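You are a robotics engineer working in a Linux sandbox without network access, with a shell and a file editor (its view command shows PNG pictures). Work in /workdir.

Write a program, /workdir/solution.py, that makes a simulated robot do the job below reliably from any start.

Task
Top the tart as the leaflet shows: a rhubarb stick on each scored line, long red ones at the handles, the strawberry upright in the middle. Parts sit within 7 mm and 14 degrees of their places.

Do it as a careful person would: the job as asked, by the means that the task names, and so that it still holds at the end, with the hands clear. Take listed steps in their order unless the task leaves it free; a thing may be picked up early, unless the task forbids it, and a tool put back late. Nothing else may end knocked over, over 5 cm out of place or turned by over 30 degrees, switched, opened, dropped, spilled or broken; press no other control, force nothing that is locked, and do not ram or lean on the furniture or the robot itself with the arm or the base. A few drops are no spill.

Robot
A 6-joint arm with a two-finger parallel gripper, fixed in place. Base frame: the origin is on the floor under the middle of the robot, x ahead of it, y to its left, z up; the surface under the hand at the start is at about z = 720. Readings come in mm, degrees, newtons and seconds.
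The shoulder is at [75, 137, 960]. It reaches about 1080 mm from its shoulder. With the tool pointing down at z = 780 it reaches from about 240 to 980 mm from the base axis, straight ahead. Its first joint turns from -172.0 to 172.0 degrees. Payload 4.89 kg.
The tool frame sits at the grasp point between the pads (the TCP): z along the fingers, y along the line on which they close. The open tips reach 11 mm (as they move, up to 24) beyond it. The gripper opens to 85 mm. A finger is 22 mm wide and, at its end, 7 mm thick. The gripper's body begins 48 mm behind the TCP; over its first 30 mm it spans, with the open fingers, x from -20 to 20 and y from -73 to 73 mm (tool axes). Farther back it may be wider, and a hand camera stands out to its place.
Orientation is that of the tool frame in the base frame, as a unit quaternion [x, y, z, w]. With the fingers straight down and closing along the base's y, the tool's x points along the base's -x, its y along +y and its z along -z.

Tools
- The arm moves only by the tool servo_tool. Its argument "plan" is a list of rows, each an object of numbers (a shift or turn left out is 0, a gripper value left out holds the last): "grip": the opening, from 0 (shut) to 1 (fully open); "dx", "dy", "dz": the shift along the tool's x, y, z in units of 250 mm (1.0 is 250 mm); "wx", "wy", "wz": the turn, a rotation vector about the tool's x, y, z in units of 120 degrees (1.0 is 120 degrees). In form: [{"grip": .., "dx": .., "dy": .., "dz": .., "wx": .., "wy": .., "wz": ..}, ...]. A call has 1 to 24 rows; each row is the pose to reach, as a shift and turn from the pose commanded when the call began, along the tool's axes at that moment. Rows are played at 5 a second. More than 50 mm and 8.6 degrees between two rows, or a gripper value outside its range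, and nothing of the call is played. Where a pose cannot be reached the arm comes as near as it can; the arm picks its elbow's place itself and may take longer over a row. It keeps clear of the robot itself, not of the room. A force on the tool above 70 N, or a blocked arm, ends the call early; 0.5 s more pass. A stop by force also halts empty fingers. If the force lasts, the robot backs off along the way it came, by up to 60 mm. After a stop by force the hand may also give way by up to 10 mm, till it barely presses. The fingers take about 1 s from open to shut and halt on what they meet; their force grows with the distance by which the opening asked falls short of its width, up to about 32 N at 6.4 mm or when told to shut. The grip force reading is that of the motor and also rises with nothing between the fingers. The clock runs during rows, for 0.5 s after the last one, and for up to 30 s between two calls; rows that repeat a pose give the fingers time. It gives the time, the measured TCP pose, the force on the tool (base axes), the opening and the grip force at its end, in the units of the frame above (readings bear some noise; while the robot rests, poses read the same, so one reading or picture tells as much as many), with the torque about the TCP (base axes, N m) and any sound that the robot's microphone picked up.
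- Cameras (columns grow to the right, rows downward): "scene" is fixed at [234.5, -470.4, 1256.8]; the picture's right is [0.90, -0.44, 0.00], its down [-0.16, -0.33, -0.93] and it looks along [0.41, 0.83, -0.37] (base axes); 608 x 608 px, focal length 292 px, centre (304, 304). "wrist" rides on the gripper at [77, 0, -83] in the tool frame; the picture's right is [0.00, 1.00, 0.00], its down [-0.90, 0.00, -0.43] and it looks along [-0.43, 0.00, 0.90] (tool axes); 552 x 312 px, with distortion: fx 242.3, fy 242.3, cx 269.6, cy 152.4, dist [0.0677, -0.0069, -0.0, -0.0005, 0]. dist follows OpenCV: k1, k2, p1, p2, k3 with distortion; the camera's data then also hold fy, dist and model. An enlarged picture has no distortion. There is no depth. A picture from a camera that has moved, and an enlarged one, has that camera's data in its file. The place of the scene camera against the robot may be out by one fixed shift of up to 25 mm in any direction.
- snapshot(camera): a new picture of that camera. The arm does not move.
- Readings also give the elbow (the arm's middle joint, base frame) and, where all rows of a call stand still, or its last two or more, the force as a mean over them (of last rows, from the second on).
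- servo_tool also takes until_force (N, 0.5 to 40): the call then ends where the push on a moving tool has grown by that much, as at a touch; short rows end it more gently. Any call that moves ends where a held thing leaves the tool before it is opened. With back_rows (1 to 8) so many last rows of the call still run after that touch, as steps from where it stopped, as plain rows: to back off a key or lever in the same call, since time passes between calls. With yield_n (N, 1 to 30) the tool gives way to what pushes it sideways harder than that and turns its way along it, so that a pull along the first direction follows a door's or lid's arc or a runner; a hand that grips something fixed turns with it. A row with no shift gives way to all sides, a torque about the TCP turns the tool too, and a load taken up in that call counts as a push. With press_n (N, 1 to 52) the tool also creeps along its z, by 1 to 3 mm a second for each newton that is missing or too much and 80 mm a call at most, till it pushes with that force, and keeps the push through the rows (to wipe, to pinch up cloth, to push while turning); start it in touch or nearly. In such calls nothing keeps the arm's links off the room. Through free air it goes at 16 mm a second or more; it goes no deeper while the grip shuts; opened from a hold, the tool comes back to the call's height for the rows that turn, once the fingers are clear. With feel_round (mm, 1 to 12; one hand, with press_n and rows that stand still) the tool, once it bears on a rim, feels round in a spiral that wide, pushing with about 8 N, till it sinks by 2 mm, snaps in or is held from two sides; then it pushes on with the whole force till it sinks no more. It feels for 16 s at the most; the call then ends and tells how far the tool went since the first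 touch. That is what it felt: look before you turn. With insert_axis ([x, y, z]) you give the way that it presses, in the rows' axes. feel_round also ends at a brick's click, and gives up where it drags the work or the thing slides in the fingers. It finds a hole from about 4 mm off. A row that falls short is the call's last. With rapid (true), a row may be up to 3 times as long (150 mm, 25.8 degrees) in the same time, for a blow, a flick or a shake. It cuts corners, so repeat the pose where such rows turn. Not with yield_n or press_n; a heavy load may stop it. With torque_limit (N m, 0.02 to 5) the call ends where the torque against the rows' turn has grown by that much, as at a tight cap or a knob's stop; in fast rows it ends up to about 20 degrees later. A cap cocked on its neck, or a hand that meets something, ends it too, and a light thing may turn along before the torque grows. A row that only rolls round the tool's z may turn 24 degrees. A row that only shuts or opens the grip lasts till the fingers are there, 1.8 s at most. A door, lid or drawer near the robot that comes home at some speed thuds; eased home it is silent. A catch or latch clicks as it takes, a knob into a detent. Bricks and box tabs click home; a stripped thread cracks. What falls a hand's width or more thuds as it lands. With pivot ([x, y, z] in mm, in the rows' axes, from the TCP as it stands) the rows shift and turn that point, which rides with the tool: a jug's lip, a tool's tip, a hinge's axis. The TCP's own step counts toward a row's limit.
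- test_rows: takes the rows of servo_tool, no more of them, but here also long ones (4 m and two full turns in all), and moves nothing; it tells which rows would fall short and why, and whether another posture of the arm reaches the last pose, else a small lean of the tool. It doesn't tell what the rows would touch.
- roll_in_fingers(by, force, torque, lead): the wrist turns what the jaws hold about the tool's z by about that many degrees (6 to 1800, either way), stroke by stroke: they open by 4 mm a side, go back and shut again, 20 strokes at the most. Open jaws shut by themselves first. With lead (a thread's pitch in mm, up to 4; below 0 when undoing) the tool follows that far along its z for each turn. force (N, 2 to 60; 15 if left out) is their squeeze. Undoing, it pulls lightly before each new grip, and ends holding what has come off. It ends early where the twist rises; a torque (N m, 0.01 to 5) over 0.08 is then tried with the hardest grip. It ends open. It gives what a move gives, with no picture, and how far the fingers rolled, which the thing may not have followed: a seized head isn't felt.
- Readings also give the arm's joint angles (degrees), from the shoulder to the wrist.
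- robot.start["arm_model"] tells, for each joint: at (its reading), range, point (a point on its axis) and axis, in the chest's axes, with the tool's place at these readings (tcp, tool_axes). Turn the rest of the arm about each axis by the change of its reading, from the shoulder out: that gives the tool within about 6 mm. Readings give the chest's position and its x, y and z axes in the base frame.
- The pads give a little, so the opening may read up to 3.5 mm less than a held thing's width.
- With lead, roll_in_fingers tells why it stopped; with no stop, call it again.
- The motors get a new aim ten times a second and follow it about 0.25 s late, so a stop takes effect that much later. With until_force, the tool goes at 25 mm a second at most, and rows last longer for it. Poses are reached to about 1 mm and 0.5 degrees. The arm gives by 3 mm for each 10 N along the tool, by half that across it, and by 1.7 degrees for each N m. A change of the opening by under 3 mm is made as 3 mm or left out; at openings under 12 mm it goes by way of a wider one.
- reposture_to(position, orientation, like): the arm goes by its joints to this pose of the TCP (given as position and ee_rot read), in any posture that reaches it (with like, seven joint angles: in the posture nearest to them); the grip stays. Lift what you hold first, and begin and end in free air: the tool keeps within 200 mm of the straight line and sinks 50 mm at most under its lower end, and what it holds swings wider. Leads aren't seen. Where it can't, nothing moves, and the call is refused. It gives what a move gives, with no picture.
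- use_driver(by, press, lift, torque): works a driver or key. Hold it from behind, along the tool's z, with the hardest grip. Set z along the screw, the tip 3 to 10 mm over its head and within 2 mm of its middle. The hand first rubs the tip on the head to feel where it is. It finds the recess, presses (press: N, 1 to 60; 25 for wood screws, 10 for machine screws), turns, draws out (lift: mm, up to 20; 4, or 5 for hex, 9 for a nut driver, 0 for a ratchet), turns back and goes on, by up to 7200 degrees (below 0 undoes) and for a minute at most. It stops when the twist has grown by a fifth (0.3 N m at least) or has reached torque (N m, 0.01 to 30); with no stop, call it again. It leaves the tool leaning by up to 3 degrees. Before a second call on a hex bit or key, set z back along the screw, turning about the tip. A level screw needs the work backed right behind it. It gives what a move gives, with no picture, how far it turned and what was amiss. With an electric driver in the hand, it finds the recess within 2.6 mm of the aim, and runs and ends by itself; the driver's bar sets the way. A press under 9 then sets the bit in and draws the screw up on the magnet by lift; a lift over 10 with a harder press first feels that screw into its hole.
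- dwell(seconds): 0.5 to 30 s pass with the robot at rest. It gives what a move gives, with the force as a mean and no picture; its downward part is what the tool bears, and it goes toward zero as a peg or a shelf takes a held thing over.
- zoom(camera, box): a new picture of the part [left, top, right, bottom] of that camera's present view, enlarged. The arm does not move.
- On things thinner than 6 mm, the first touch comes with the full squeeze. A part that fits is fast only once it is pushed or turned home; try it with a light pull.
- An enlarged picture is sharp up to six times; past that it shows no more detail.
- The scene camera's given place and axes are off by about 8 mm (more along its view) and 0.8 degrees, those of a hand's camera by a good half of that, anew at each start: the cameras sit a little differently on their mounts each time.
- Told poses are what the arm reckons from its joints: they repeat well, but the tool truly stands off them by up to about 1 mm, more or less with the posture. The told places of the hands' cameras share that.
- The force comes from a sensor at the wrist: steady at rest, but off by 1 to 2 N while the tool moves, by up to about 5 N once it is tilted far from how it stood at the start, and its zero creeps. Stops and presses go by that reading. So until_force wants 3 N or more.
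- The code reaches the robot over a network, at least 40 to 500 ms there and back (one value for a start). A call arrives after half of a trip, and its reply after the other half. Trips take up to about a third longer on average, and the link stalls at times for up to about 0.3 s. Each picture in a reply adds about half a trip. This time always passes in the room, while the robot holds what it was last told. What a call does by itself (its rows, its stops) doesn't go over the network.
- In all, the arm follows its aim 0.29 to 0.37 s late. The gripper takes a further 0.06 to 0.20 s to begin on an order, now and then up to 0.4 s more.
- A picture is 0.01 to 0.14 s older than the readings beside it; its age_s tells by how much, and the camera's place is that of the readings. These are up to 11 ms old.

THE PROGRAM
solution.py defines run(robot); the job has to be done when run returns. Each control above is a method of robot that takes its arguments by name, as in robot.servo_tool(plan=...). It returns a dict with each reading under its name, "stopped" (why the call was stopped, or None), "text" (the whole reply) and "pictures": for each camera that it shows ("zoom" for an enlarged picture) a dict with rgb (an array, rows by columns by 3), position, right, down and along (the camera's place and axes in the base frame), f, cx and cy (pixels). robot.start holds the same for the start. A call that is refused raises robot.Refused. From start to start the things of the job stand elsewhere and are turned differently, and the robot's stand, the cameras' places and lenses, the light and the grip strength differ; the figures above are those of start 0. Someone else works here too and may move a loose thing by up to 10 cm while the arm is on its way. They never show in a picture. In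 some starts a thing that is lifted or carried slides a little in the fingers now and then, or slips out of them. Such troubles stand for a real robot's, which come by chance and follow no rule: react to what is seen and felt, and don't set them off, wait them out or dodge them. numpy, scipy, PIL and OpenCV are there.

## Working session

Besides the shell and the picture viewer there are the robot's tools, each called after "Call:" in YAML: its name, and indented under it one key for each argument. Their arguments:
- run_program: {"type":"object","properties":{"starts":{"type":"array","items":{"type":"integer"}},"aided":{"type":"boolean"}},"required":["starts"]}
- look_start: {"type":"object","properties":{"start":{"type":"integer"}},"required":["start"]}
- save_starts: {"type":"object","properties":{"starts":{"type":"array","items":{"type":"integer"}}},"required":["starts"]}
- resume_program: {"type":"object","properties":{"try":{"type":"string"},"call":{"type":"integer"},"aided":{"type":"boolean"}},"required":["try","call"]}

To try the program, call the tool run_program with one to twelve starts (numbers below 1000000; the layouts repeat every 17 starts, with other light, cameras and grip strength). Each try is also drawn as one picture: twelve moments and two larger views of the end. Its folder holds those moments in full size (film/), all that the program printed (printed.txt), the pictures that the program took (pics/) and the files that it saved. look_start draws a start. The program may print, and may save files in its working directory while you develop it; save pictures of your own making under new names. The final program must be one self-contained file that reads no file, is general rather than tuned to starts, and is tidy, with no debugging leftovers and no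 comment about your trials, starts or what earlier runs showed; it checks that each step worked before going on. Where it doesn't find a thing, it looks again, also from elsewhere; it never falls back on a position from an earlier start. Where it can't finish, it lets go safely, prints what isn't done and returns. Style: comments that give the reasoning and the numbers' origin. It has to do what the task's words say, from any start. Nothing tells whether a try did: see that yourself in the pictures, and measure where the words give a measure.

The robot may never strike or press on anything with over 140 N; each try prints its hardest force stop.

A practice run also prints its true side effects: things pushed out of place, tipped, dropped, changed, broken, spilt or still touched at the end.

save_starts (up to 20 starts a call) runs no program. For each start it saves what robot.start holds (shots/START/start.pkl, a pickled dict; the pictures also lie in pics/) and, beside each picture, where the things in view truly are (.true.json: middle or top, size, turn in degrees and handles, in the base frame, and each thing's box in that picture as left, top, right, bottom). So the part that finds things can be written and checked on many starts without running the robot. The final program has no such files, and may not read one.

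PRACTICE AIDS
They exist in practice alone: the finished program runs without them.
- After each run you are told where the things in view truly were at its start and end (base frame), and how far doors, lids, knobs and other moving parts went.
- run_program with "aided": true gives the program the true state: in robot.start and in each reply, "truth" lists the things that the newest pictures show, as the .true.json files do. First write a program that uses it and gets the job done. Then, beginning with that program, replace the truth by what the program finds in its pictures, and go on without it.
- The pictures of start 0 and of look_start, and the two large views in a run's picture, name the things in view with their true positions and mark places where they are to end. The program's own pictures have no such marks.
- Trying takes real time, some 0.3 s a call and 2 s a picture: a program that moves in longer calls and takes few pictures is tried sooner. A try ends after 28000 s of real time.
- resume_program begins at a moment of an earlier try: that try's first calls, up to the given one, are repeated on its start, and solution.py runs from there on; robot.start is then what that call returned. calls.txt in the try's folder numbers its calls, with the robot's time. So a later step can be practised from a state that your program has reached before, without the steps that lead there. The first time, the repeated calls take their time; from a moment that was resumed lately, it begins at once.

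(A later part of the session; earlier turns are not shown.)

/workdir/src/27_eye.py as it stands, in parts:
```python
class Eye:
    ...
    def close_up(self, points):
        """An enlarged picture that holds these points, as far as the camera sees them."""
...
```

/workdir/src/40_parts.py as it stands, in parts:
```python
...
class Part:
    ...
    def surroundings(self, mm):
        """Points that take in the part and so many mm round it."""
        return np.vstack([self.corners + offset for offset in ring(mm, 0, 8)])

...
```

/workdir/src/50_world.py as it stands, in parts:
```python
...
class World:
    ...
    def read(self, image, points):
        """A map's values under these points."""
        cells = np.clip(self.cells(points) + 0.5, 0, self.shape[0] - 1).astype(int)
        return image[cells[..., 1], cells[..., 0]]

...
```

```bash
cd /workdir && wc -l src/*.py && cat src/70_job.py
```

```text
   11 src/00_head.py
   91 src/10_camera.py
  173 src/20_arm.py
   50 src/25_hand.py
   44 src/27_eye.py
  151 src/30_tart.py
  307 src/40_parts.py
  260 src/50_world.py
  186 src/60_plan.py
  485 src/70_job.py
   52 src/90_dev.py
 1810 total
# --------------------------------------------------------------------------- the job

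class Stuck(Exception):
    """The job can't be carried on."""


class Slot:
    """Where one part belongs."""

    def __init__(self, tart, kind, angle, radius):
        self.kind, self.angle = kind, angle
        self.pose = resting(kind, turn(UP, angle) @ tart.axes, tart.apply(radius * heading(angle)))
        self.part = None
        self.tries = self.misses = 0

    def __str__(self):
        return "the strawberry" if self.kind == "strawberry" else f"the {self.kind} stick {self.angle} degrees from the handle"

    def error(self, pose):
        """How far a part in this pose is from its place: mm and degrees."""
        off = self.pose.inverse() * pose
        twist = 0 if self.kind == "strawberry" else wrap(bearing(off.axes[:, 0]), 180)
        return np.linalg.norm(off.p), np.hypot(twist, angle_between(off.axes[:, 2], UP))

    def accept(self, part):
        """Counts the part as placed if it lies well within the 7 mm and 14 degrees allowed. At
        first the limit is the 4 mm gap to its neighbours; after two misses it is eased."""
        mm, degrees = self.error(part.pose)
        share = 0.5 if self.misses < 2 else 0.75
        if part.kind == self.kind and mm < 7 * share and degrees < 14 * share:
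            self.part, part.placed = part, True
        return part.placed


def leaflet_slots(tart):
    """In the leaflet's order. The radii are the middles of the scored lines; 0 degrees is at a handle."""
    rings = (("pink", 30, 37.0), ("red", 0, 82.5), ("green", 30, 82.5))
    return [Slot(tart, "strawberry", 0, 0)] + [Slot(tart, kind, first + 60 * k, radius)
                                               for kind, first, radius in rings for k in range(6)]


class Job:
    def __init__(self, robot):
        self.robot = robot
        self.arm = Arm(robot)
        self.eye = Eye(self.arm)
        self.world = None
        self.facing = 0.0               # the bearing across the table
        self.slots = []
        self.vain_searches = dict.fromkeys(CORNERS, 0)
        self.held = None                # the part in the hand and its grip

    # ---- getting about

    def go(self, pose, opening=None):
        """Travels to `pose`, with the held part or else ending with that opening, and feels its
        way where there is little room. Returns whether it got there."""
        arm, part, load = self.arm, None, None
        if self.held:
            part, grip = self.held
            load = grip.in_hand.apply(CORNERS[part.kind])
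        planner = Planner(arm, self.world, part)
        narrow, wide = sorted([arm.opening, arm.opening if self.held else opening])
        # The fingers move on the way, unless one of its ends has too little room for that.
        tight = wide - narrow > 3 and min(planner.room(end, wide) for end in (arm.aim, pose)) < 2
        legs = planner.route(pose, narrow if tight else wide, load)
        if legs is None:
            log('  no route to', pose.p)
            return False
        if tight:
            arm.set_opening(narrow)
        for cramped, group in groupby(legs, key=lambda leg: leg[1]):
            path = [pose for poses, _ in group for pose in poses]
            log('  cramped', len(path)) if cramped else None
            if not arm.play(path, None if tight else opening, **({"until_force": 8} if cramped else {})):
                log('  travel stopped', arm.pose.p, arm.reading['force'])
                return False
        if tight:
            arm.set_opening(opening)
        return True

    def go_above(self, point, distance, opening=0.0, turn_by=0):
        """Aims the camera at `point` from as straight above as reach and room allow."""
        planner, routes = Planner(self.arm, self.world), 0
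        inward = unit((self.world.tart.p - point) * [1, 1, 0])
        choices = product((0, 50, 100), (15, 5, -5, -15), (1, 0.8), (0, -35, 35))
        for shift, pitch, scale, more in sorted(choices, key=lambda c: c[0] / 4 - c[1] - 60 * c[2] + abs(c[3]) / 2):
            pose = self.eye.aimed_at(point + shift * inward, scale * distance, self.facing + turn_by + more, pitch)
            if routes < 4 and planner.room(pose, opening) == 3:
                routes += 1
                if self.go(pose, opening):
                    return True
        return False

    # ---- the first look round

    def tart_guesses(self):
        """Where the tart may be: from the scene camera, and then from turning the hand's camera round."""
        ahead = np.array([300.0, 0.0, NOMINAL_TABLE + FILLING_DEPTH])
        home = self.arm.aim.at_height(max(self.arm.aim.p[2], NOMINAL_TABLE + CLUTTER_HEIGHT + 50))
        self.arm.move(home, opening=0)
        yield from tart_candidates(View(self.robot.start["pictures"]["scene"]), ahead[2], ahead, 900)
        for turn_by in (0, 60, -60, 120, -120):
            self.arm.move(self.arm.aim.at_height(home.p[2]), opening=0)
            self.arm.move(Pose(home.p, tool_axes(self.arm.azimuth(home.p) + turn_by, -15)))
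            yield from tart_candidates(self.eye.look(), ahead[2], home.p, 700)[:1]

    def find_tart(self):
        """Looks at each guess from above till one proves to be the tart, and maps the table round it."""
        arm, eye = self.arm, self.eye
        open_air = np.vstack([arm.shoulder + ring(300, 0), arm.pose.p + ring(120, 0)])
        for number, guess in enumerate(self.tart_guesses()):
            poses = [eye.aimed_at(guess, 420, arm.azimuth(guess), pitch) for pitch in (12, 4, -4, -12, -20)]
            pose = next((pose for pose in poses if arm.wrist(pose)[1]), None)
            if pose is None:
                continue
            # A doubtful guess may lie on a wall, so the hand feels its way there.
            path = arm.through([arm.aim.at_height(max(arm.aim.p[2], pose.p[2] - 20)), pose])
            arm.play(path, 0, **({"until_force": 12} if number else {}))
            view = eye.look()
            for centre in tart_candidates(view, guess[2], guess, 300)[:1]:
                if self.survey(view, centre, np.vstack([open_air, arm.wrist(arm.pose)[0][0] + ring(100, 0)])):
                    return
        raise Stuck("the tart was not found")

    def survey_points(self, shift=0):
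        """Two rows along the table, before and behind the boards' middles."""
        across, along = heading(self.facing), heading(self.facing + 90)
        return [self.world.tart.p + a * across + (b + shift) * along
                for a, b in ((-150, 0), (-170, 210), (70, 200), (90, 0), (60, -240), (-90, -430), (-170, -220))]

    def survey(self, view, centre, open_air):
        """Maps the table, then measures the camera's mounting and the tart's frame. Returns
        False if what lies at `centre` isn't a scored tart."""
        arm, eye = self.arm, self.eye
        filling = level_grid(centre, 60, 3, centre[2])
        clear = view.sample(view.clear, filling) > 0.99
        eye.cast = [np.median(view.sample(view.colour[i], filling)[clear]) - FILLING_COLOUR[i] for i in (0, 1)]
        views = [view.corrected(None, eye.cast)]
        self.world = World(Pose(centre, np.eye(3)), open_air).add(views, with_parts=False)
        self.facing = self.world.facing(arm.azimuth(centre))
        for number, point in enumerate(self.survey_points()):
            if self.go_above(point, 360):
                views.append(eye.look())
            if number in (0, 3, 6):                   # each new map frees the way to the next views
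                self.world = World(self.world.tart, open_air).add(views, with_parts=False)

        # Turned views tell the camera's shift across, leaning ones its shift along its sight.
        planner, close = Planner(arm, self.world), []
        for further in (0, 40):
            for turn_by, distance, pitch in ((-95, 250, 15), (-80, 190, -15), (0, 200, -15),
                                             (60, 190, -15), (80, 250, 15), (0, 260, 15)):
                poses = [eye.aimed_at(centre, distance + further + more, self.facing + turn_by, share * pitch)
                         for more, share in ((0, 1), (30, 1), (30, 0.5), (60, 0))]
                pose = next((pose for pose in poses if planner.room(pose, FULL_OPENING) == 3), None)
                if pose and self.go(pose, FULL_OPENING):
                    close.append(eye.look())
            found = calibrate(close[-6:], centre) if len(close) > 2 else None
            if found and found[2] < 0.8:
                fix, centre[2], _ = found
                views, close = ([view.corrected(fix, eye.cast) for view in group] for group in (views, close))
                frames = filter(None, (read_scored_lines(view, centre) for view in close[::-1]))
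                tart = next(filter(None, (turned_to_handles(frame, views + close) for frame in frames)), None)
                if tart:
                    eye.fix = fix
                    self.world = World(tart, open_air).add(views)
                    self.slots = leaflet_slots(tart)
                    log('calibrated', fix[:3], np.degrees(fix[3:]).round(2).tolist(), round(found[2], 2), len(views), len(close), 'tart', tart.p, round(bearing(tart.axes[:, 0]), 1))
                    log('parts', {k: sum(p.kind == k for p in self.world.parts) for k in CORNERS})
                    _keep_world(self.world)
                    return True
        return False

    def look_round(self, point, turn_by=0):
        """Brings the parts round `point` up to date. The picture also mends the map, whose gaps
        may be why a part was missed or seemed out of reach."""
        if self.go_above(point, 310, turn_by=turn_by):
            view = self.eye.look()
            self.world.add([view], with_parts=False).observe(view)

    def search(self, kind):
        """Looks over the table again, each time from other places, till a part of that kind turns up."""
        ways = ((0, 0), (70, 45), (-70, -45))
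        if self.vain_searches[kind] < len(ways):
            log('search', kind)
            shift, turn_by = ways[self.vain_searches[kind]]
            self.vain_searches[kind] += 1
            for point in self.survey_points(shift):
                self.look_round(point, turn_by)
                if any(part.kind == kind and not part.placed and not part.failures for part in self.world.parts):
                    return

    # ---- taking a part

    def side_view(self, part, yaw, opening, earlier=()):
        """A close picture of the part from about 30 degrees to one side of a camera that looks
        towards `yaw`, and from another side than the `earlier` ones; or None."""
        planner, choices, routes = Planner(self.arm, self.world, part), [], 0
        for turn_by, pitch, side, height in product((0, -45, 45, -90, 90, 180), (0, -20, 20), (1, -1), (170, 220)):
            sight = side * 0.55 * heading(yaw + turn_by + 90) + np.tan(np.radians(pitch - 11)) * heading(yaw + turn_by)
            camera = part.pose.p + height * (UP + sight)
            rays = np.linspace(part.corners + 3 * UP, camera, 50)
            hidden = (self.world.read(planner.maps[0], rays) > rays[..., 2] + 1).any(0).mean()
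            alike = sum(max(0, 25 - angle_between(UP + sight, view.position - part.pose.p)) for view in earlier)
            cost = (0.01 * abs(turn_by) + 0.03 * abs(pitch) + 0.01 * height + 8 * hidden + 0.2 * alike
                    + 0.002 * np.linalg.norm(camera - self.world.tart.p))
            choices.append((cost, self.eye.tool_pose(camera, yaw + turn_by, pitch)))
        for _, pose in sorted(choices, key=lambda choice: choice[0]):
            if (routes < 4 and planner.room(pose, opening) == 3
                    and in_full_view(self.eye.view_from(pose, opening), part.kind, part.pose)):
                routes += 1
                if self.go(pose, opening):
                    return self.eye.close_up(part.surroundings(32))
        return None

    def measure(self, part, views):
        """Fits the part to its close pictures. Returns False if they don't all show it in one place."""
        score, pose, certainty = self.world.fit(part, views)
        log('  fit', part.kind, len(views), round(score, 2), _desc(pose), _truth(Part(part.kind, pose)), 'cert', round(certainty, 1), 'cover', [round(float(cover(view, part.kind, pose)), 2) for view in views])
        # A true fit has over half of its outline on an edge. Half of it may be hidden, but not all.
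        found = score > 0.42 and all(cover(view, part.kind, pose) > 0.35 for view in views)
        if found:
            part.pose, part.certainty = pose, certainty
        return found

    def approach(self, part, slot):
        """Looks at the part from at least two sides and ends above it. Returns the plan, or None if
        the part isn't as it was thought to be, can't be taken, or proves to lie in `slot` already."""
        def new_plan():
            return Planner(self.arm, self.world, part).plan(slot.pose if slot else None)

        kind, plan = part.kind, new_plan()
        yaw = self.arm.swing_and_roll(plan.grip.tool)[1] if plan else self.facing
        views = [self.side_view(part, yaw, plan.grip.opening if plan else 30)]
        if not views[0]:
            return None
        self.world.observe(views[0])
        if part not in self.world.parts or part.kind != kind:
            log('  gone or other kind')
            return None
        self.measure(part, views)
        for _ in range(7):
            plan, view = new_plan(), None
            # Odds of e^5 are 150 to 1. A part that seems impossible to take is looked at again, too.
            if len(views) < 4 and (not plan or len(views) > 1 and part.certainty < 5):
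                view = self.side_view(part, yaw, plan.grip.opening if plan else 30, views)
            if not view:
                if not plan:
                    log('  no plan')
                    return None
                off = self.arm.aim.inverse() * plan.grip.above
                if len(views) > 1 and np.linalg.norm(off.p) < 14 and angle_of(off.axes) < 12:
                    return None if slot and slot.accept(part) else plan
                if not self.go(plan.grip.above, plan.grip.opening):
                    log('  no way there')
                    part.failed_grips.append(plan.grip.tool.axes)
                    continue
                view = self.eye.close_up(part.surroundings(14))
            views.append(view)
            if not self.measure(part, views) or slot and part.certainty > 5 and slot.accept(part):
                return None
        return None

    def holds(self):
        """Whether the part that was gripped is still in the hand."""
        (part, grip), arm = self.held, self.arm
        if abs(arm.opening - grip.width) > 3.5:
            return False
        # The motor reads up to 0.3 N on nothing, which is too near the light grip on the strawberry.
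        return (arm.reading["grip_force"] > 0.7 or part.kind == "strawberry"
                and cover(self.eye.look(), part.kind, arm.pose * grip.in_hand) > 0.6)

    def pinch(self):
        """Closes lightly on the strawberry. Asked for a millimetre under its width, the jaws may
        press with 20 N and crush it, so they close in by fifths of a millimetre till they press
        with ten times its weight. They obey no change under 3 mm, so each step starts wider."""
        arm, asked = self.arm, BERRY_WIDTH + 1
        for _ in range(22):
            arm.set_opening(asked + 3.3)
            arm.set_opening(asked)
            log('  berry', round(asked, 1), arm.opening, arm.reading['grip_force'])
            if arm.reading["grip_force"] >= 0.8:
                return
            asked = max(asked - 0.2, arm.opening - 1)

    def take(self, part, grip):
        """Closes on the part and lifts it a little. Returns whether it is in the hand."""
        arm, back = self.arm, grip.above.p - grip.tool.p
        if abs(arm.opening - grip.opening) > 2:
            arm.set_opening(grip.opening)
        free = np.array(arm.reading["force"])
        touched = arm.feel([(grip.tool.shifted(0.7 * back), 5), (grip.tool, 4)], 5)
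        if touched and np.linalg.norm(arm.reading["force"] - free) < 2:     # it only brushed something
            touched = arm.feel([(grip.tool, 2)], 4)
        if np.linalg.norm(arm.pose.p - grip.tool.p) > (2.5 if touched else 4):
            log('  blocked on the way down', arm.pose.p - grip.tool.p, arm.reading['force'])
            arm.move(arm.aim.shifted(back), step=15)
            return False
        if part.kind == "strawberry":
            self.pinch()
        else:
            arm.set_opening(grip.width - 5)
        log('  gripped', arm.opening, arm.reading['grip_force'], 'width', round(grip.width, 1), arm.reading['force'], 'off', arm.pose.p - grip.tool.p)
        self.held = (part, grip)
        if self.holds() and arm.move(arm.aim.shifted(0.35 * back), step=10) and self.holds():
            return True
        self.held = None
        arm.set_opening(grip.opening)
        arm.move(arm.aim.shifted(back), step=15)
        return False

    # ---- setting it down

    def seen_in_hand(self, part, in_hand):
        """The part's pose in the tool frame, from a picture. The pads fix its place across them and
        two of its turns, but it can slide between them. They hide a stick's sides, not its ends."""
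        tool = self.arm.pose
        part.pose = tool * in_hand
        view = self.eye.close_up(part.surroundings(14))
        score, pose = fit_outline([view], part.kind, part.pose, (5, 0.3, 0.6, 0.2, 0.8, 0.2), tool.axes, ends_only=True)
        seen = tool.inverse() * pose
        log('  in hand', round(score, 2), seen.p - in_hand.p, Rotation.from_matrix(seen.axes @ in_hand.axes.T).as_rotvec(degrees=True), _truth(part, tool))
        return Pose(seen.p * [1, 0, 1], in_hand.axes) if score > 0.3 else in_hand

    def lower(self, tool):
        """Lowers the held part till it touches. Returns how far above `tool` that was."""
        arm = self.arm
        arm.feel([(tool.shifted(25 * UP), 5), (tool.shifted(5 * UP), 3.5), (tool.shifted(-3.5 * UP), 0.9)], 3)
        if arm.pose.p[2] > tool.p[2] + 2:               # the force reading may have been noise
            arm.feel([(tool.shifted(-3.5 * UP), 1.0)], 3)
        log('  touch', arm.pose.p - tool.p)
        return arm.pose.p[2] - tool.p[2]

    def release(self):
        (_, grip), self.held = self.held, None
        self.arm.set_opening(min(grip.opening, grip.width + 8))
        self.arm.move(self.arm.aim.shifted((STAND_OFF + 6) * UP), step=15)

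    def set_down(self, part, plan):
        """Carries the held part to its goal and lets go of it there. Returns whether that worked."""
        in_hand = plan.grip.in_hand
        above = (plan.goal * in_hand.inverse()).shifted(STAND_OFF * UP)
        arrived = any(self.holds() and self.go(above) for _ in range(2))
        for _ in range(2):
            if not arrived or not self.holds():
                break
            in_hand = self.seen_in_hand(part, in_hand)
            # Touching down much too early means that it has met a neighbour or the crust.
            if self.lower(plan.goal * in_hand.inverse()) < 8:
                part.pose, part.failed_grips = plan.goal, []
                self.release()
                return True
            self.arm.move(above, step=15)
        self.put_aside()
        return False

    def put_aside(self):
        """Gets rid of any part in the hand as gently as it can: on a free spot, or else where the hand is."""
        if not self.held or not self.holds():
            self.held = None
            return
        arm, (part, grip) = self.arm, self.held
        log('  put aside')
        for spot in self.world.free_spots(part):
            tool = resting(part.kind, arm.aim.axes @ grip.in_hand.axes, spot) * grip.in_hand.inverse()
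            if self.go(tool.shifted(STAND_OFF * UP)):
                break
        below = (arm.aim * grip.in_hand).apply(CORNERS[part.kind])[:, 2].min() - self.world.level(arm.aim.p)
        arm.feel([(arm.aim.shifted(-(below + 3) * UP), 2.5)], 3)
        self.release()

    # ---- checking

    def check(self, slot, part, view):
        """Marks the part as placed if the picture shows it in the slot, and as loose if not."""
        if part.placed:                 # it can't have rolled over without leaving its place
            score, pose = fit_outline([view], part.kind, part.pose, FLAT)
        else:
            score, pose, _ = self.world.fit(part, [view])
        log('  check', slot.kind, slot.angle, round(score, 2), 'off', np.array(slot.error(pose)), _truth(Part(part.kind, pose)))
        slot.part, part.placed = None, False
        if score > 0.45:
            part.pose = pose
            slot.accept(part)
        slot.misses += not part.placed
        return part.placed

    def inspect(self):
        """Checks every placed part from above and looks for strays. Returns whether all still lie well."""
        unchecked, well = [slot for slot in self.slots if slot.part], True
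        log('inspect')
        for turn_by in (0, 90, -90):
            if not self.go_above(self.world.tart.p, 270, FULL_OPENING, turn_by):
                continue
            whole = self.eye.look()
            visible = [slot for slot in unchecked if in_full_view(whole, slot.kind, slot.pose)]
            while visible:
                view = self.eye.close_up(visible[-1].part.surroundings(45))
                for slot in {visible[-1], *(slot for slot in visible if in_full_view(view, slot.kind, slot.pose))}:
                    well &= self.check(slot, slot.part, view)
                    visible.remove(slot)
                    unchecked.remove(slot)
            self.world.observe(whole)
            if not unchecked:
                break
        return well

    # ---- the work

    def on_tart(self, point, margin=0):
        return self.world.read(self.world.radius, point) < CRUST_RADII[1] + margin

    def choose(self, slot):
        """The part to move next for this slot: one that has strayed onto the tart, else the best of
        the right kind, or a neighbour that hems that one in. None if it is time to search."""
        loose = [part for part in self.world.parts if not part.placed]
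        strays = [part for part in loose if part.failures < 3 and self.on_tart(part.pose.p)]
        wanted = [part for part in loose if part.kind == slot.kind]
        part = min(strays or wanted, default=None,
                   key=lambda part: 200 * part.failures - 300 * part.quality + np.linalg.norm(part.pose.p - slot.pose.p))
        if part and part.failures and not Planner(self.arm, self.world, part).plan(slot.pose if part in wanted else None):
            near = [other for other in loose if other is not part and other.failures < 2
                    and np.linalg.norm(other.pose.p - part.pose.p) < 70]
            part = min(near, key=lambda other: np.linalg.norm(other.pose.p - part.pose.p), default=part)
        return None if part and part.failures > 1 and slot.tries % 3 == 0 else part

    def work_on(self, slot):
        """One move towards filling the slot."""
        part = self.choose(slot)
        if part is None:
            self.search(slot.kind)
            return
        log('slot', slot.kind, slot.angle, 'try', slot.tries, 'part', part.kind, part.pose.p, round(float(part.quality), 2))
        if part.kind != slot.kind:
            # One that has been nudged on the tart goes back; one that hems another in is only moved.
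            empty = [other for other in self.slots if other.kind == part.kind and not other.part and self.on_tart(part.pose.p)]
            slot = min(empty, key=lambda other: np.linalg.norm(other.pose.p - part.pose.p), default=None)
        plan = self.approach(part, slot)
        if part.placed:
            log('  in place already')
            return
        log('  plan', 'final' if plan.final else 'stage', round(plan.cost, 1), 'w', round(plan.grip.width), round(plan.grip.opening), 'lean', round(angle_between(plan.grip.tool.axes[:, 2], -UP)), 'in hand', plan.grip.in_hand.p, 'goal', _desc(plan.goal)) if plan else None
        if not plan or not self.take(part, plan.grip):
            part.failures += 1
            part.failed_grips += [plan.grip.tool.axes] if plan else []
            mishap = part.pose.p
        elif not self.set_down(part, plan):
            log('  lost at', self.arm.pose.p, self.arm.opening)
            self.world.parts.remove(part)
            mishap = self.arm.pose.at_height(self.world.table_z).p
        elif plan.final and not self.check(slot, part, self.eye.close_up(part.surroundings(14))):
            mishap = slot.pose.p
        else:
            return
        # Something has moved or fallen. On the tart it may have pushed other parts.
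        if self.on_tart(mishap, 20):
            self.inspect()
        else:
            self.look_round(mishap)

    def run(self):
        self.find_tart()
        for _ in range(3):
            while slot := next((slot for slot in self.slots if not slot.part and slot.tries < 10), None):
                slot.tries += 1
                self.work_on(slot)
            self.inspect()
            loose = {part.kind for part in self.world.parts if not part.placed}
            again = [slot for slot in self.slots if not slot.part and (slot.kind in loose or slot.tries < 10)]
            if not again:
                return
            for slot in again:
                slot.tries = 4


def run(robot):
    job = Job(robot)
    try:
        job.run()
    except (Stuck, robot.Refused) as trouble:
        print("Stopped:", trouble)
        with suppress(robot.Refused):
            job.put_aside()
    missing = [str(slot) for slot in job.slots if not slot.part] if job.slots else ["everything"]
    print("Not done: " + "; ".join(missing) if missing else "The tart is topped.")
```

```bash
cd /workdir && python3 - <<'E'
p='src/70_job.py'
s=open(p).read()
old='''        tool = self.arm.pose
        part.pose = tool * in_hand
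        view = self.eye.close_up(part.surroundings(14))
        score, pose'''
new='''        part.pose = self.arm.pose * in_hand
        view = self.eye.close_up(part.surroundings(14))
        tool = self.arm.pose            # as of the picture
        part.pose = tool * in_hand
        score, pose'''
assert old in s
open(p,'w').write(s.replace(old,new))
E
./build.sh src/90_dev.py; cat build.sh; cat src/00_head.py src/10_camera.py src/20_arm.py src/25_hand.py src/27_eye.py src/90_dev.py
```

```text
1828 solution.py
#!/bin/bash
# dev build: all modules plus the logging wrapper
cd /workdir; python3 - "$@" <<'P'
import glob,sys
fs=sorted(glob.glob('src/[0-8]*.py'))+sys.argv[1:]
open('solution.py','w').write('\n\n'.join(open(f).read().strip('\n')+'\n' for f in fs))
P
python3 -m py_compile solution.py && wc -l solution.py
from contextlib import suppress
from functools import cached_property, lru_cache
from itertools import combinations, groupby, product

import cv2
import numpy as np
from scipy import ndimage
from scipy.optimize import least_squares, minimize
from scipy.signal import find_peaks
from scipy.spatial.transform import Rotation

# --------------------------------------------------------------------------- pictures

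class View:
    """A picture with its camera.

    `fingers` are the convex pieces of the hand that stand in the picture. `fix` is the
    camera's mounting error, a shift (mm) and a rotation vector in its own axes, and `cast`
    its colour cast; both are measured once the tart has been found."""

    def __init__(self, picture, fingers=(), fix=None, cast=(0, 0)):
        self.picture, self.fingers, self.fix, self.cast = picture, fingers, fix, cast
        self.rgb = np.ascontiguousarray(picture["rgb"])
        self.height, self.width = self.rgb.shape[:2]
        self.f = np.array([picture["f"], picture.get("fy", picture["f"])], float)
        self.centre = np.array([picture["cx"], picture["cy"]], float)
        self.dist = picture.get("dist")
        told = np.column_stack([picture["right"], picture["down"], picture["along"]])
        self.axes = Rotation.from_matrix(told).as_matrix()
        self.position = np.array(picture["position"], float)
        if fix is not None:
            self.position = self.position + self.axes @ fix[:3]
            self.axes = self.axes @ Rotation.from_rotvec(fix[3:]).as_matrix()

    def corrected(self, fix, cast=(0, 0)):
        return View(self.picture, self.fingers, fix, cast)

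    @cached_property
    def colour(self):
        """log(R/G), log(G/B) and log brightness. Shade leaves the first two alone and a
        colour cast only adds a constant to them."""
        logs = np.log(cv2.GaussianBlur(self.rgb.astype(np.float32), (0, 0), 0.7) + 6)
        return (logs[..., 0] - logs[..., 1] - np.float32(self.cast[0]),
                logs[..., 1] - logs[..., 2] - np.float32(self.cast[1]), logs.mean(-1))

    @cached_property
    def clear(self):
        """The pixels that the fingers don't hide. They are some 100 mm from the lens, and
        may seem 8 mm off their place until the mounting error is known."""
        hidden = np.zeros((self.height, self.width), np.uint8)
        margin = int((8 if self.fix is None else 1.2) * self.f[0] / 100) + 1
        for corners in self.fingers:
            hull = cv2.convexHull(np.round(self.project(corners)).astype(np.int32))
            cv2.fillConvexPoly(hidden, hull, 1)
            cv2.polylines(hidden, [hull], True, 1, 2 * margin)
        return hidden == 0

    def _lens(self, xy):
        k1, k2, p1, p2, k3 = self.dist
        x, y = xy[..., 0], xy[..., 1]
        r2 = np.minimum(x * x + y * y, 4.0)   # the polynomial folds back far outside the picture
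        radial = 1 + r2 * (k1 + r2 * (k2 + r2 * k3))
        return np.stack([x * radial + 2 * p1 * x * y + p2 * (r2 + 2 * x * x),
                         y * radial + p1 * (r2 + 2 * y * y) + 2 * p2 * x * y], -1)

    def project(self, points):
        """Array coordinates (column, row) of points; far off the picture if behind it."""
        local = (np.asarray(points, float) - self.position) @ self.axes
        xy = local[..., :2] / np.maximum(local[..., 2:], 1e-3)
        if self.dist is not None:
            xy = self._lens(xy)
        return xy * self.f + self.centre - 0.5

    def rays(self, pixels):
        seen = (np.asarray(pixels, float) + 0.5 - self.centre) / self.f
        xy = seen
        if self.dist is not None:
            for _ in range(8):
                xy = xy + seen - self._lens(xy)
        return np.concatenate([xy, np.ones_like(xy[..., :1])], -1) @ self.axes.T

    def on_plane(self, pixels, z):
        """Where the pixels' rays meet the level plane at height z."""
        rays = self.rays(pixels)
        return self.position + rays * ((z - self.position[2]) / np.minimum(rays[..., 2:], -1e-3))

    def sample(self, image, points):
        """`image` (same size as the picture) read at a 2-d array of points; 0 outside."""
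        uv = np.clip(self.project(points), -9, 9999).astype(np.float32)
        return cv2.remap(np.asarray(image, np.float32), uv[..., 0], uv[..., 1], cv2.INTER_LINEAR)


def level_grid(centre, half, cell, z):
    """Points of a square level grid; rows run along y, columns along x."""
    steps = np.arange(-half, half + cell / 2, cell)
    x, y = np.meshgrid(centre[0] + steps, centre[1] + steps)
    return np.stack([x, y, np.full_like(x, z)], -1)


def disc(radius):
    steps = np.arange(-int(radius), int(radius) + 1)
    return (np.hypot(*np.meshgrid(steps, steps)) <= radius + 0.25).astype(np.uint8)
# --------------------------------------------------------------------------- the arm

X_AXIS, Y_AXIS, UP = np.eye(3)
TOOL_DOWN = np.diag([-1.0, 1.0, -1.0])      # fingers down, camera looking towards +x
FULL_OPENING = 85.0


def unit(v):
    return np.asarray(v, float) / max(np.linalg.norm(v), 1e-9)


def heading(degrees):
    return np.array([np.cos(np.radians(degrees)), np.sin(np.radians(degrees)), 0.0])


def bearing(v):
    return np.degrees(np.arctan2(v[1], v[0]))


def wrap(degrees, period=360.0):
    return (degrees + period / 2) % period - period / 2


def turn(axis, degrees):
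    return Rotation.from_rotvec(unit(axis) * np.radians(degrees)).as_matrix()


def angle_between(a, b):
    return np.degrees(np.arccos(np.clip(unit(a) @ unit(b), -1, 1)))


def angle_of(rotation):
    return np.degrees(np.arccos(np.clip((np.trace(rotation) - 1) / 2, -1, 1)))


def tool_axes(yaw, pitch=0.0):
    """The camera looks towards `yaw`; a positive pitch makes it look more steeply down."""
    return turn(UP, yaw) @ TOOL_DOWN @ turn([0, 1, 0], pitch)


class Pose:
    """A place and axes (as columns). `a * b` is b, given in a's frame, in the frame of a."""

    def __init__(self, p, axes):
        self.p, self.axes = np.array(p, float), np.array(axes, float)

    def __mul__(self, other):
        return Pose(self.apply(other.p), self.axes @ other.axes)

    def inverse(self):
        return Pose(-self.p @ self.axes, self.axes.T)

    def apply(self, points):
        return np.asarray(points, float) @ self.axes.T + self.p

    def shifted(self, by):
        return Pose(self.p + by, self.axes)

    def at_height(self, z):
        return Pose([self.p[0], self.p[1], z], self.axes)


def tip_reach(opening):
    """How far the fingertips stand beyond the TCP: 11 mm open, 24 mm shut, on the arc
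    of the 57 mm finger links."""
    return np.sqrt(57.15 ** 2 - (opening / 2 - 5.4) ** 2) - 32.8


class Arm:
    """Moves the tool between poses of the base frame and knows what it can reach."""

    def __init__(self, robot):
        self.robot = robot
        self._note(robot.start)
        self.aim = self.pose
        # Link lengths, from the joints' points: base, shoulder, (unused), elbow, three of the wrist.
        model = robot.start["arm_model"]
        point, axis = np.array(model["point"]), np.array(model["axis"])
        self.shoulder = point[0] + robot.start["chest position"]
        flat = point - np.outer((point - point[0]) @ axis[1], axis[1])
        self.span = np.linalg.norm(flat[3] - flat[1]) + np.linalg.norm(flat[4] - flat[3])
        self.side_step = (point[5] - point[0]) @ axis[1]
        self.wrist_link = abs((point[6] - point[5]) @ axis[5])
        self.hand_length = abs((np.array(model["tcp"]) - point[5]) @ axis[6])

    def _note(self, reading):
        self.reading, self.opening = reading, reading["opening"]
        self.pose = Pose(reading["position"], Rotation.from_quat(reading["ee_rot"]).as_matrix())

    def azimuth(self, p):
        return bearing(np.asarray(p)[:2] - self.shoulder[:2])

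    def wrist(self, pose):
        """For a tool pose: the centres of the wrist's three housings, and whether the
        arm gets there in its present posture with some room at every joint."""
        outer = pose.p - self.hand_length * pose.axes[:, 2]
        radius = max(np.linalg.norm((outer - self.shoulder)[:2]), self.side_step + 1)
        left = heading(self.azimuth(outer) - np.degrees(np.arcsin(self.side_step / radius)) + 90)
        back = np.cross(left, pose.axes[:, 2])
        middle = outer + self.wrist_link * unit(back)
        inner = middle - self.side_step * left
        roll = np.degrees(np.arctan2(back @ pose.axes[:, 1], back @ pose.axes[:, 0]))
        stretch = np.linalg.norm(inner - self.shoulder)
        # A stretched elbow and a wrist with its outer axes in line are singular.
        fine = 330 < stretch < self.span - 15 and abs(roll) < 166 and np.linalg.norm(back) > 0.4
        return np.array([outer, middle, inner]), fine

    def swing_and_roll(self, pose):
        down = pose.axes[:, 2]
        swing = unit(np.cross(-UP, down)) * np.radians(angle_between(-UP, down))
        level = Rotation.from_rotvec(-swing).as_matrix() @ pose.axes
        azimuth = self.azimuth(pose.p)
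        # The last joint's dead zone lies half a turn from the arm's own plane, which
        # runs about 12 degrees to the right of the tool.
        return swing, azimuth - 12 + wrap(bearing(-level[:, 0]) - azimuth + 12)

    def line(self, start, end, step=40.0, step_angle=7.5):
        """Poses along the straight way, easing in and out. The tool rolls the way round
        that keeps the last joint within its range."""
        (swing0, yaw0), (swing1, yaw1) = self.swing_and_roll(start), self.swing_and_roll(end)
        angle = np.hypot(yaw1 - yaw0, np.degrees(np.linalg.norm(swing1 - swing0))) * 1.1
        steps = max(np.linalg.norm(end.p - start.p) / step, angle / step_angle)
        if steps < 0.005:
            return [end]
        speeds = np.array([0.5] + [1.0] * int(np.ceil(max(steps - 0.8, 0))) + [0.3])
        return [Pose(start.p + t * (end.p - start.p),
                     Rotation.from_rotvec(swing0 + t * (swing1 - swing0)).as_matrix()
                     @ tool_axes(yaw0 + t * (yaw1 - yaw0)))
                for t in np.cumsum(speeds) / speeds.sum()]

    def through(self, poses, start=None, **steps):
        path = []
        for pose in poses:
            path += self.line(path[-1] if path else start or self.aim, pose, **steps)
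        return path

    def play(self, path, opening=None, **options):
        """Plays a path, 24 rows a call. Returns False if it was stopped or fell short."""
        for first in range(0, len(path), 24):
            rows, part = [], path[first:first + 24]
            for pose in part:
                step = self.aim.inverse() * pose
                values = np.r_[step.p / 250, Rotation.from_matrix(step.axes).as_rotvec(degrees=True) / 120]
                rows.append(dict(zip(("dx", "dy", "dz", "wx", "wy", "wz"), map(float, values))))
                if opening is not None:
                    rows[-1]["grip"] = float(np.clip(opening / FULL_OPENING, 0, 1))
            self._note(self.robot.servo_tool(plan=rows, **options))
            self.aim = part[-1]
            error = self.aim.inverse() * self.pose
            miss = max(np.linalg.norm(error.p), 2 * angle_of(error.axes))
            if self.reading["stopped"] or miss > 2.5:
                self.aim = self.pose          # the robot, too, goes on from where it got to
            if self.reading["stopped"] or miss > 6:
                return False
        return True

    def rest_at(self, pose):
        """Notes where the tool has come to rest in free air. Rows are steps, so counting the next
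        ones from there takes out the millimetre or two by which it misses its aim."""
        self.pose, self.aim = pose, Pose(pose.p, self.aim.axes)

    def move(self, *poses, opening=None, **steps):
        return self.play(self.through(poses, **steps), opening)

    def feel(self, stops, force):
        """Goes through (pose, mm a row) stops till it meets that force. Returns True if it did."""
        path = []
        for pose, step in stops:
            path += self.line(path[-1] if path else self.aim, pose, step=step, step_angle=4)
        return not self.play(path, until_force=force)

    def set_opening(self, opening):
        self.play([self.aim] * 2, opening)
# --------------------------------------------------------------------------- the hand's shape

CAMERA_IN_TOOL = np.array([77.0, 0.0, -83.0])


def finger_sections(opening):
    """Cross-sections (z, inner y, outer y, half thickness in x) of one finger with its
    links, from the tip back to the gripper's body."""
    tip, gap = tip_reach(opening), opening / 2
    knuckle = 64 + 9 * opening / FULL_OPENING
    return np.array([(tip, gap, gap + 7, 11), (tip - 9, gap, gap + 8, 11), (tip - 14, gap, gap + 13, 11),
                     (tip - 38, gap, gap + 16, 12), (tip - 50, gap, gap + 31, 17),
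                     (-48, 0.8 * gap, knuckle, 20), (-78, 0, knuckle, 20)])


def section_corners(section, side):
    z, inner, outer, half = section
    return np.array([(x, side * y, z) for x in (-half, half) for y in (inner, outer)])


def ring(radius, z, count=20):
    return np.array([radius * heading(a) + z * UP for a in np.arange(0, 360, 360 / count)])


@lru_cache(maxsize=None)
def hand_points(opening):
    """Points on the surface of the hand, in the tool frame. The fingers' shape is known best
    at their tips, so a margin that grows with the distance from there is added."""
    sections = finger_sections(opening)
    sections = sections + np.outer(sections[0, 0] - sections[:, 0], (0, 0, 0.08, 0.04))
    points = []
    for a, b in zip(sections, sections[1:]):
        for z, inner, outer, half in np.linspace(a, b, int((a[0] - b[0]) / 8) + 1, endpoint=False):
            ys = (inner, (inner + outer) / 2, outer)
            points += [(x, side * y, z) for x in np.linspace(-half, half, 5) for y in ys for side in (1, -1)]
    camera = CAMERA_IN_TOOL + 22 * np.array([unit(d) for d in product((-1, 0, 1), repeat=3)])
    box = list(product((-40, -62), (-20, 0, 20), (-85, -110, -135)))       # opposite the camera
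    body = [ring(40, z) for z in (-78, -100, -125)] + [ring(45, z) for z in (-150, -175, -200)]
    return np.vstack([points, camera, box, *body])


# The three housings of the wrist count as balls of this radius.
WRIST_BALL = 66 * np.array([unit(d) for d in product((-1, 0, 1), repeat=3)])


def finger_hulls(pose, opening):
    """The corners of the convex pieces of both fingers, as far as the camera sees them."""
    sections = finger_sections(opening)
    return [pose.apply(np.vstack([section_corners(a, side), section_corners(b, side)]))
            for a, b in zip(sections, sections[1:-1]) for side in (1, -1)]
class Eye:
    """The hand camera."""

    def __init__(self, arm):
        self.arm = arm
        self.fix, self.cast = None, (0, 0)
        self.first = arm.robot.start["pictures"]["wrist"]
        told = View(self.first)
        self.mount = arm.pose.inverse() * Pose(told.position, told.axes)

    def view_from(self, pose, opening):
        """The geometry of the picture that it would take at this tool pose."""
        camera = pose * self.mount
        picture = dict(self.first, position=camera.p, **dict(zip(("right", "down", "along"), camera.axes.T)))
        return View(picture, finger_hulls(pose, opening), self.fix)

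    def tool_pose(self, position, yaw, pitch):
        """The tool pose that puts the camera at `position`."""
        axes = tool_axes(yaw, pitch)
        return Pose(position - axes @ self.mount.p, axes)

    def aimed_at(self, point, distance, yaw, pitch):
        """The tool pose from which `point` lies 8 degrees above the picture's middle, clear of the fingers."""
        sight = tool_axes(yaw, pitch + 8) @ self.mount.axes[:, 2]
        return self.tool_pose(point - distance * sight, yaw, pitch)

    def _view(self, picture):
        told = View(picture)
        self.arm.rest_at(Pose(told.position, told.axes) * self.mount.inverse())
        return View(picture, finger_hulls(self.arm.pose, self.arm.opening), self.fix, self.cast)

    def look(self):
        return self._view(self.arm.robot.snapshot(camera="wrist")["pictures"]["wrist"])

    def close_up(self, points):
        """An enlarged picture that holds these points, as far as the camera sees them."""
        whole = self.view_from(self.arm.pose, self.arm.opening)
        pixels = whole.project(points)
        low, high = pixels.min(0), pixels.max(0)
        size = np.array([whole.width, whole.height])
        half = size * np.clip(((high - low) / size).max(), 1 / 6, 1) / 2
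        middle = np.clip((low + high) / 2, half, size - half)
        box = [int(round(v)) for v in np.r_[middle - half, middle + half]]
        return self._view(self.arm.robot.zoom(camera="wrist", box=box)["pictures"]["zoom"])


# ---- development only
import pickle, time, traceback
np.set_printoptions(precision=1, suppress=True, linewidth=200)
_LOG = open('log.txt', 'w'); _VIEWS = []; _STATE = {'clock': 0, 'calls': 0, 'truth': None}
def log(*a): print(f"[{_STATE['clock']:.0f}s c{_STATE['calls']} v{len(_VIEWS)}]", *a, file=_LOG, flush=True)
class _Spy:
    def __init__(s, r): s.r = r; s.start = r.start; s.Refused = r.Refused
    def __getattr__(s, n):
        f = getattr(s.r, n)
        def g(**k):
            out = f(**k); _STATE['calls'] += 1; _STATE['clock'] = out.get('clock', _STATE['clock'])
            if out.get('pictures'): _STATE['truth'] = out.get('truth')
            if out.get('stopped') and 'as much as was asked' not in out['stopped']: log('  stopped:', out['stopped'][:110], out['position'])
            for w in ('thud', 'crack', 'short'):
                if w in out['text'] and n == 'servo_tool': log('  text:', out['text'][-200:].replace('\n', ' | ')); break
            return out
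        return g
def _desc(p): return f"{p.p.round(1)} y{bearing(p.axes[:,0]):.0f} p{np.degrees(np.arcsin(np.clip(p.axes[2,0],-1,1))):.0f} r{np.degrees(np.arctan2(p.axes[2,1],p.axes[2,2])):.0f}"
def _truth(part, tool=None):
    T = _STATE['truth']; T = T['things'] if isinstance(T, dict) else T
    T = [t for t in T or [] if part.kind in t['name']]
    if not T: return ''
    t = min(T, key=lambda t: np.linalg.norm(part.pose.p - t['centre'])); e = t['centre'] - part.pose.p
    if np.linalg.norm(e) > 25: return '| TRUE ?'
    if tool is not None: e = e @ tool.axes
    return f"| TRUE d{e} dyaw {wrap(t['yaw'] - bearing(part.pose.axes[:, 0]), 180):.0f} tilt {t.get('tilt')}"
def _distinct(T):
    out = []
    for t in T:
        if all(angle_between(t[2].axes[:, 2], o[2].axes[:, 2]) > 12 for o in out): out.append(t)
    return out
_view0 = Eye._view
def _view1(self, picture):
    aim = self.arm.aim.p; v = _view0(self, picture); _STATE.setdefault('drift', []).append(np.linalg.norm(aim - self.arm.aim.p)); v.index = len(_VIEWS)
    _VIEWS.append(dict(meta={k: x for k, x in picture.items() if k != 'rgb'}, fingers=v.fingers, fix=v.fix, cast=v.cast, truth=_STATE['truth'],
                       pose=(self.arm.pose.p, self.arm.pose.axes), opening=self.arm.opening, calls=_STATE['calls']))
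    return v
Eye._view = _view1
_run0 = run
def run(robot):
    t = time.process_time()
    try: _run0(_Spy(robot))
    except Exception: log(traceback.format_exc()); print(traceback.format_exc()[-900:])
    finally:
        pickle.dump(_VIEWS, open('views.pkl', 'wb')); print('clock', _STATE['clock'], 'calls', _STATE['calls'], 'views', len(_VIEWS), 'cpu', round(time.process_time() - t)); log('drift', np.percentile(_STATE['drift'], [50, 90, 100]))
def _keep_world(w):
    import gzip
    d = {k: v for k, v in w.__dict__.items() if k not in ('grid', 'parts', 'tart', 'views')}
    d['tart'] = (w.tart.p, w.tart.axes); d['parts'] = [(p.kind, p.pose.p, p.pose.axes, p.quality) for p in w.parts]
    pickle.dump(d, gzip.open('world.pkl.gz', 'wb', 1))
```

Call:
run_program:
  starts: [41]
  aided: true

```text
start 41: the program ran to its end; ended at 705 s after 328 calls; force stops 0; side effects: none; picture: runs/028_start41/film.png
truly, at the start (base frame, mm): long red rhubarb stick middle [487.0, 623.0, 736.0], turned 140.0 degrees; long green rhubarb stick middle [220.0, 561.0, 736.0], turned 113.0 degrees; long red rhubarb stick middle [616.0, 162.0, 736.0], turned 53.0 degrees; long green rhubarb stick middle [411.0, 635.0, 736.0], turned 36.0 degrees; long red rhubarb stick middle [371.0, 698.0, 736.0], turned 147.0 degrees; long green rhubarb stick middle [764.0, 149.0, 736.0], turned 43.0 degrees; long red rhubarb stick middle [740.0, 207.0, 736.0], turned -155.0 degrees; long green rhubarb stick middle [311.0, 663.0, 736.0], turned 24.0 degrees; long red rhubarb stick middle [721.0, 109.0, 736.0], turned -72.0 degrees; long green rhubarb stick middle [656.0, 122.0, 736.0], turned 42.0 degrees; long red rhubarb stick middle [435.0, 512.0, 732.0], turned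 39.0 degrees; long green rhubarb stick middle [815.0, 266.0, 736.0], turned 86.0 degrees; short pink rhubarb stick middle [352.0, 462.0, 736.0], turned 144.0 degrees; short pink rhubarb stick middle [643.0, 239.0, 736.0], turned 147.0 degrees; short pink rhubarb stick middle [716.0, 284.0, 736.0], turned -121.0 degrees; short pink rhubarb stick middle [955.0, 325.0, 728.0], turned 120.0 degrees
truly, at the end (base frame, mm): long red rhubarb stick middle [506.0, 468.0, 750.0], turned 135.0 degrees; long green rhubarb stick middle [544.0, 491.0, 750.0], turned 105.0 degrees; long red rhubarb stick middle [544.0, 331.0, 750.0], turned 74.0 degrees; long green rhubarb stick middle [486.0, 432.0, 750.0], turned -15.0 degrees; long red rhubarb stick middle [587.0, 491.0, 750.0], turned 75.0 degrees; long green rhubarb stick middle [646.0, 389.0, 750.0], turned -15.0 degrees; long red rhubarb stick middle [625.0, 351.0, 750.0], turned 135.0 degrees; long green rhubarb stick middle [624.0, 469.0, 750.0], turned 45.0 degrees; long red rhubarb stick middle [646.0, 432.0, 750.0], turned 15.0 degrees; long green rhubarb stick middle [507.0, 352.0, 750.0], turned 45.0 degrees; long red rhubarb stick middle [487.0, 389.0, 750.0], turned 15.0 degrees; long green rhubarb stick middle [587.0, 331.0, 750.0], turned 105.0 degrees; short pink rhubarb stick middle [530.0, 420.0, 750.0], turned 165.0 degrees; short pink rhubarb stick middle [538.0, 384.0, 750.0], turned -135.0 degrees; short pink rhubarb stick middle [575.0, 375.0, 750.0], turned -74.0 degrees; short pink rhubarb stick middle [556.0, 445.0, 750.0], turned 105.0 degrees
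The tart is topped.
clock 703.3 calls 328 views 104 cpu 105
```

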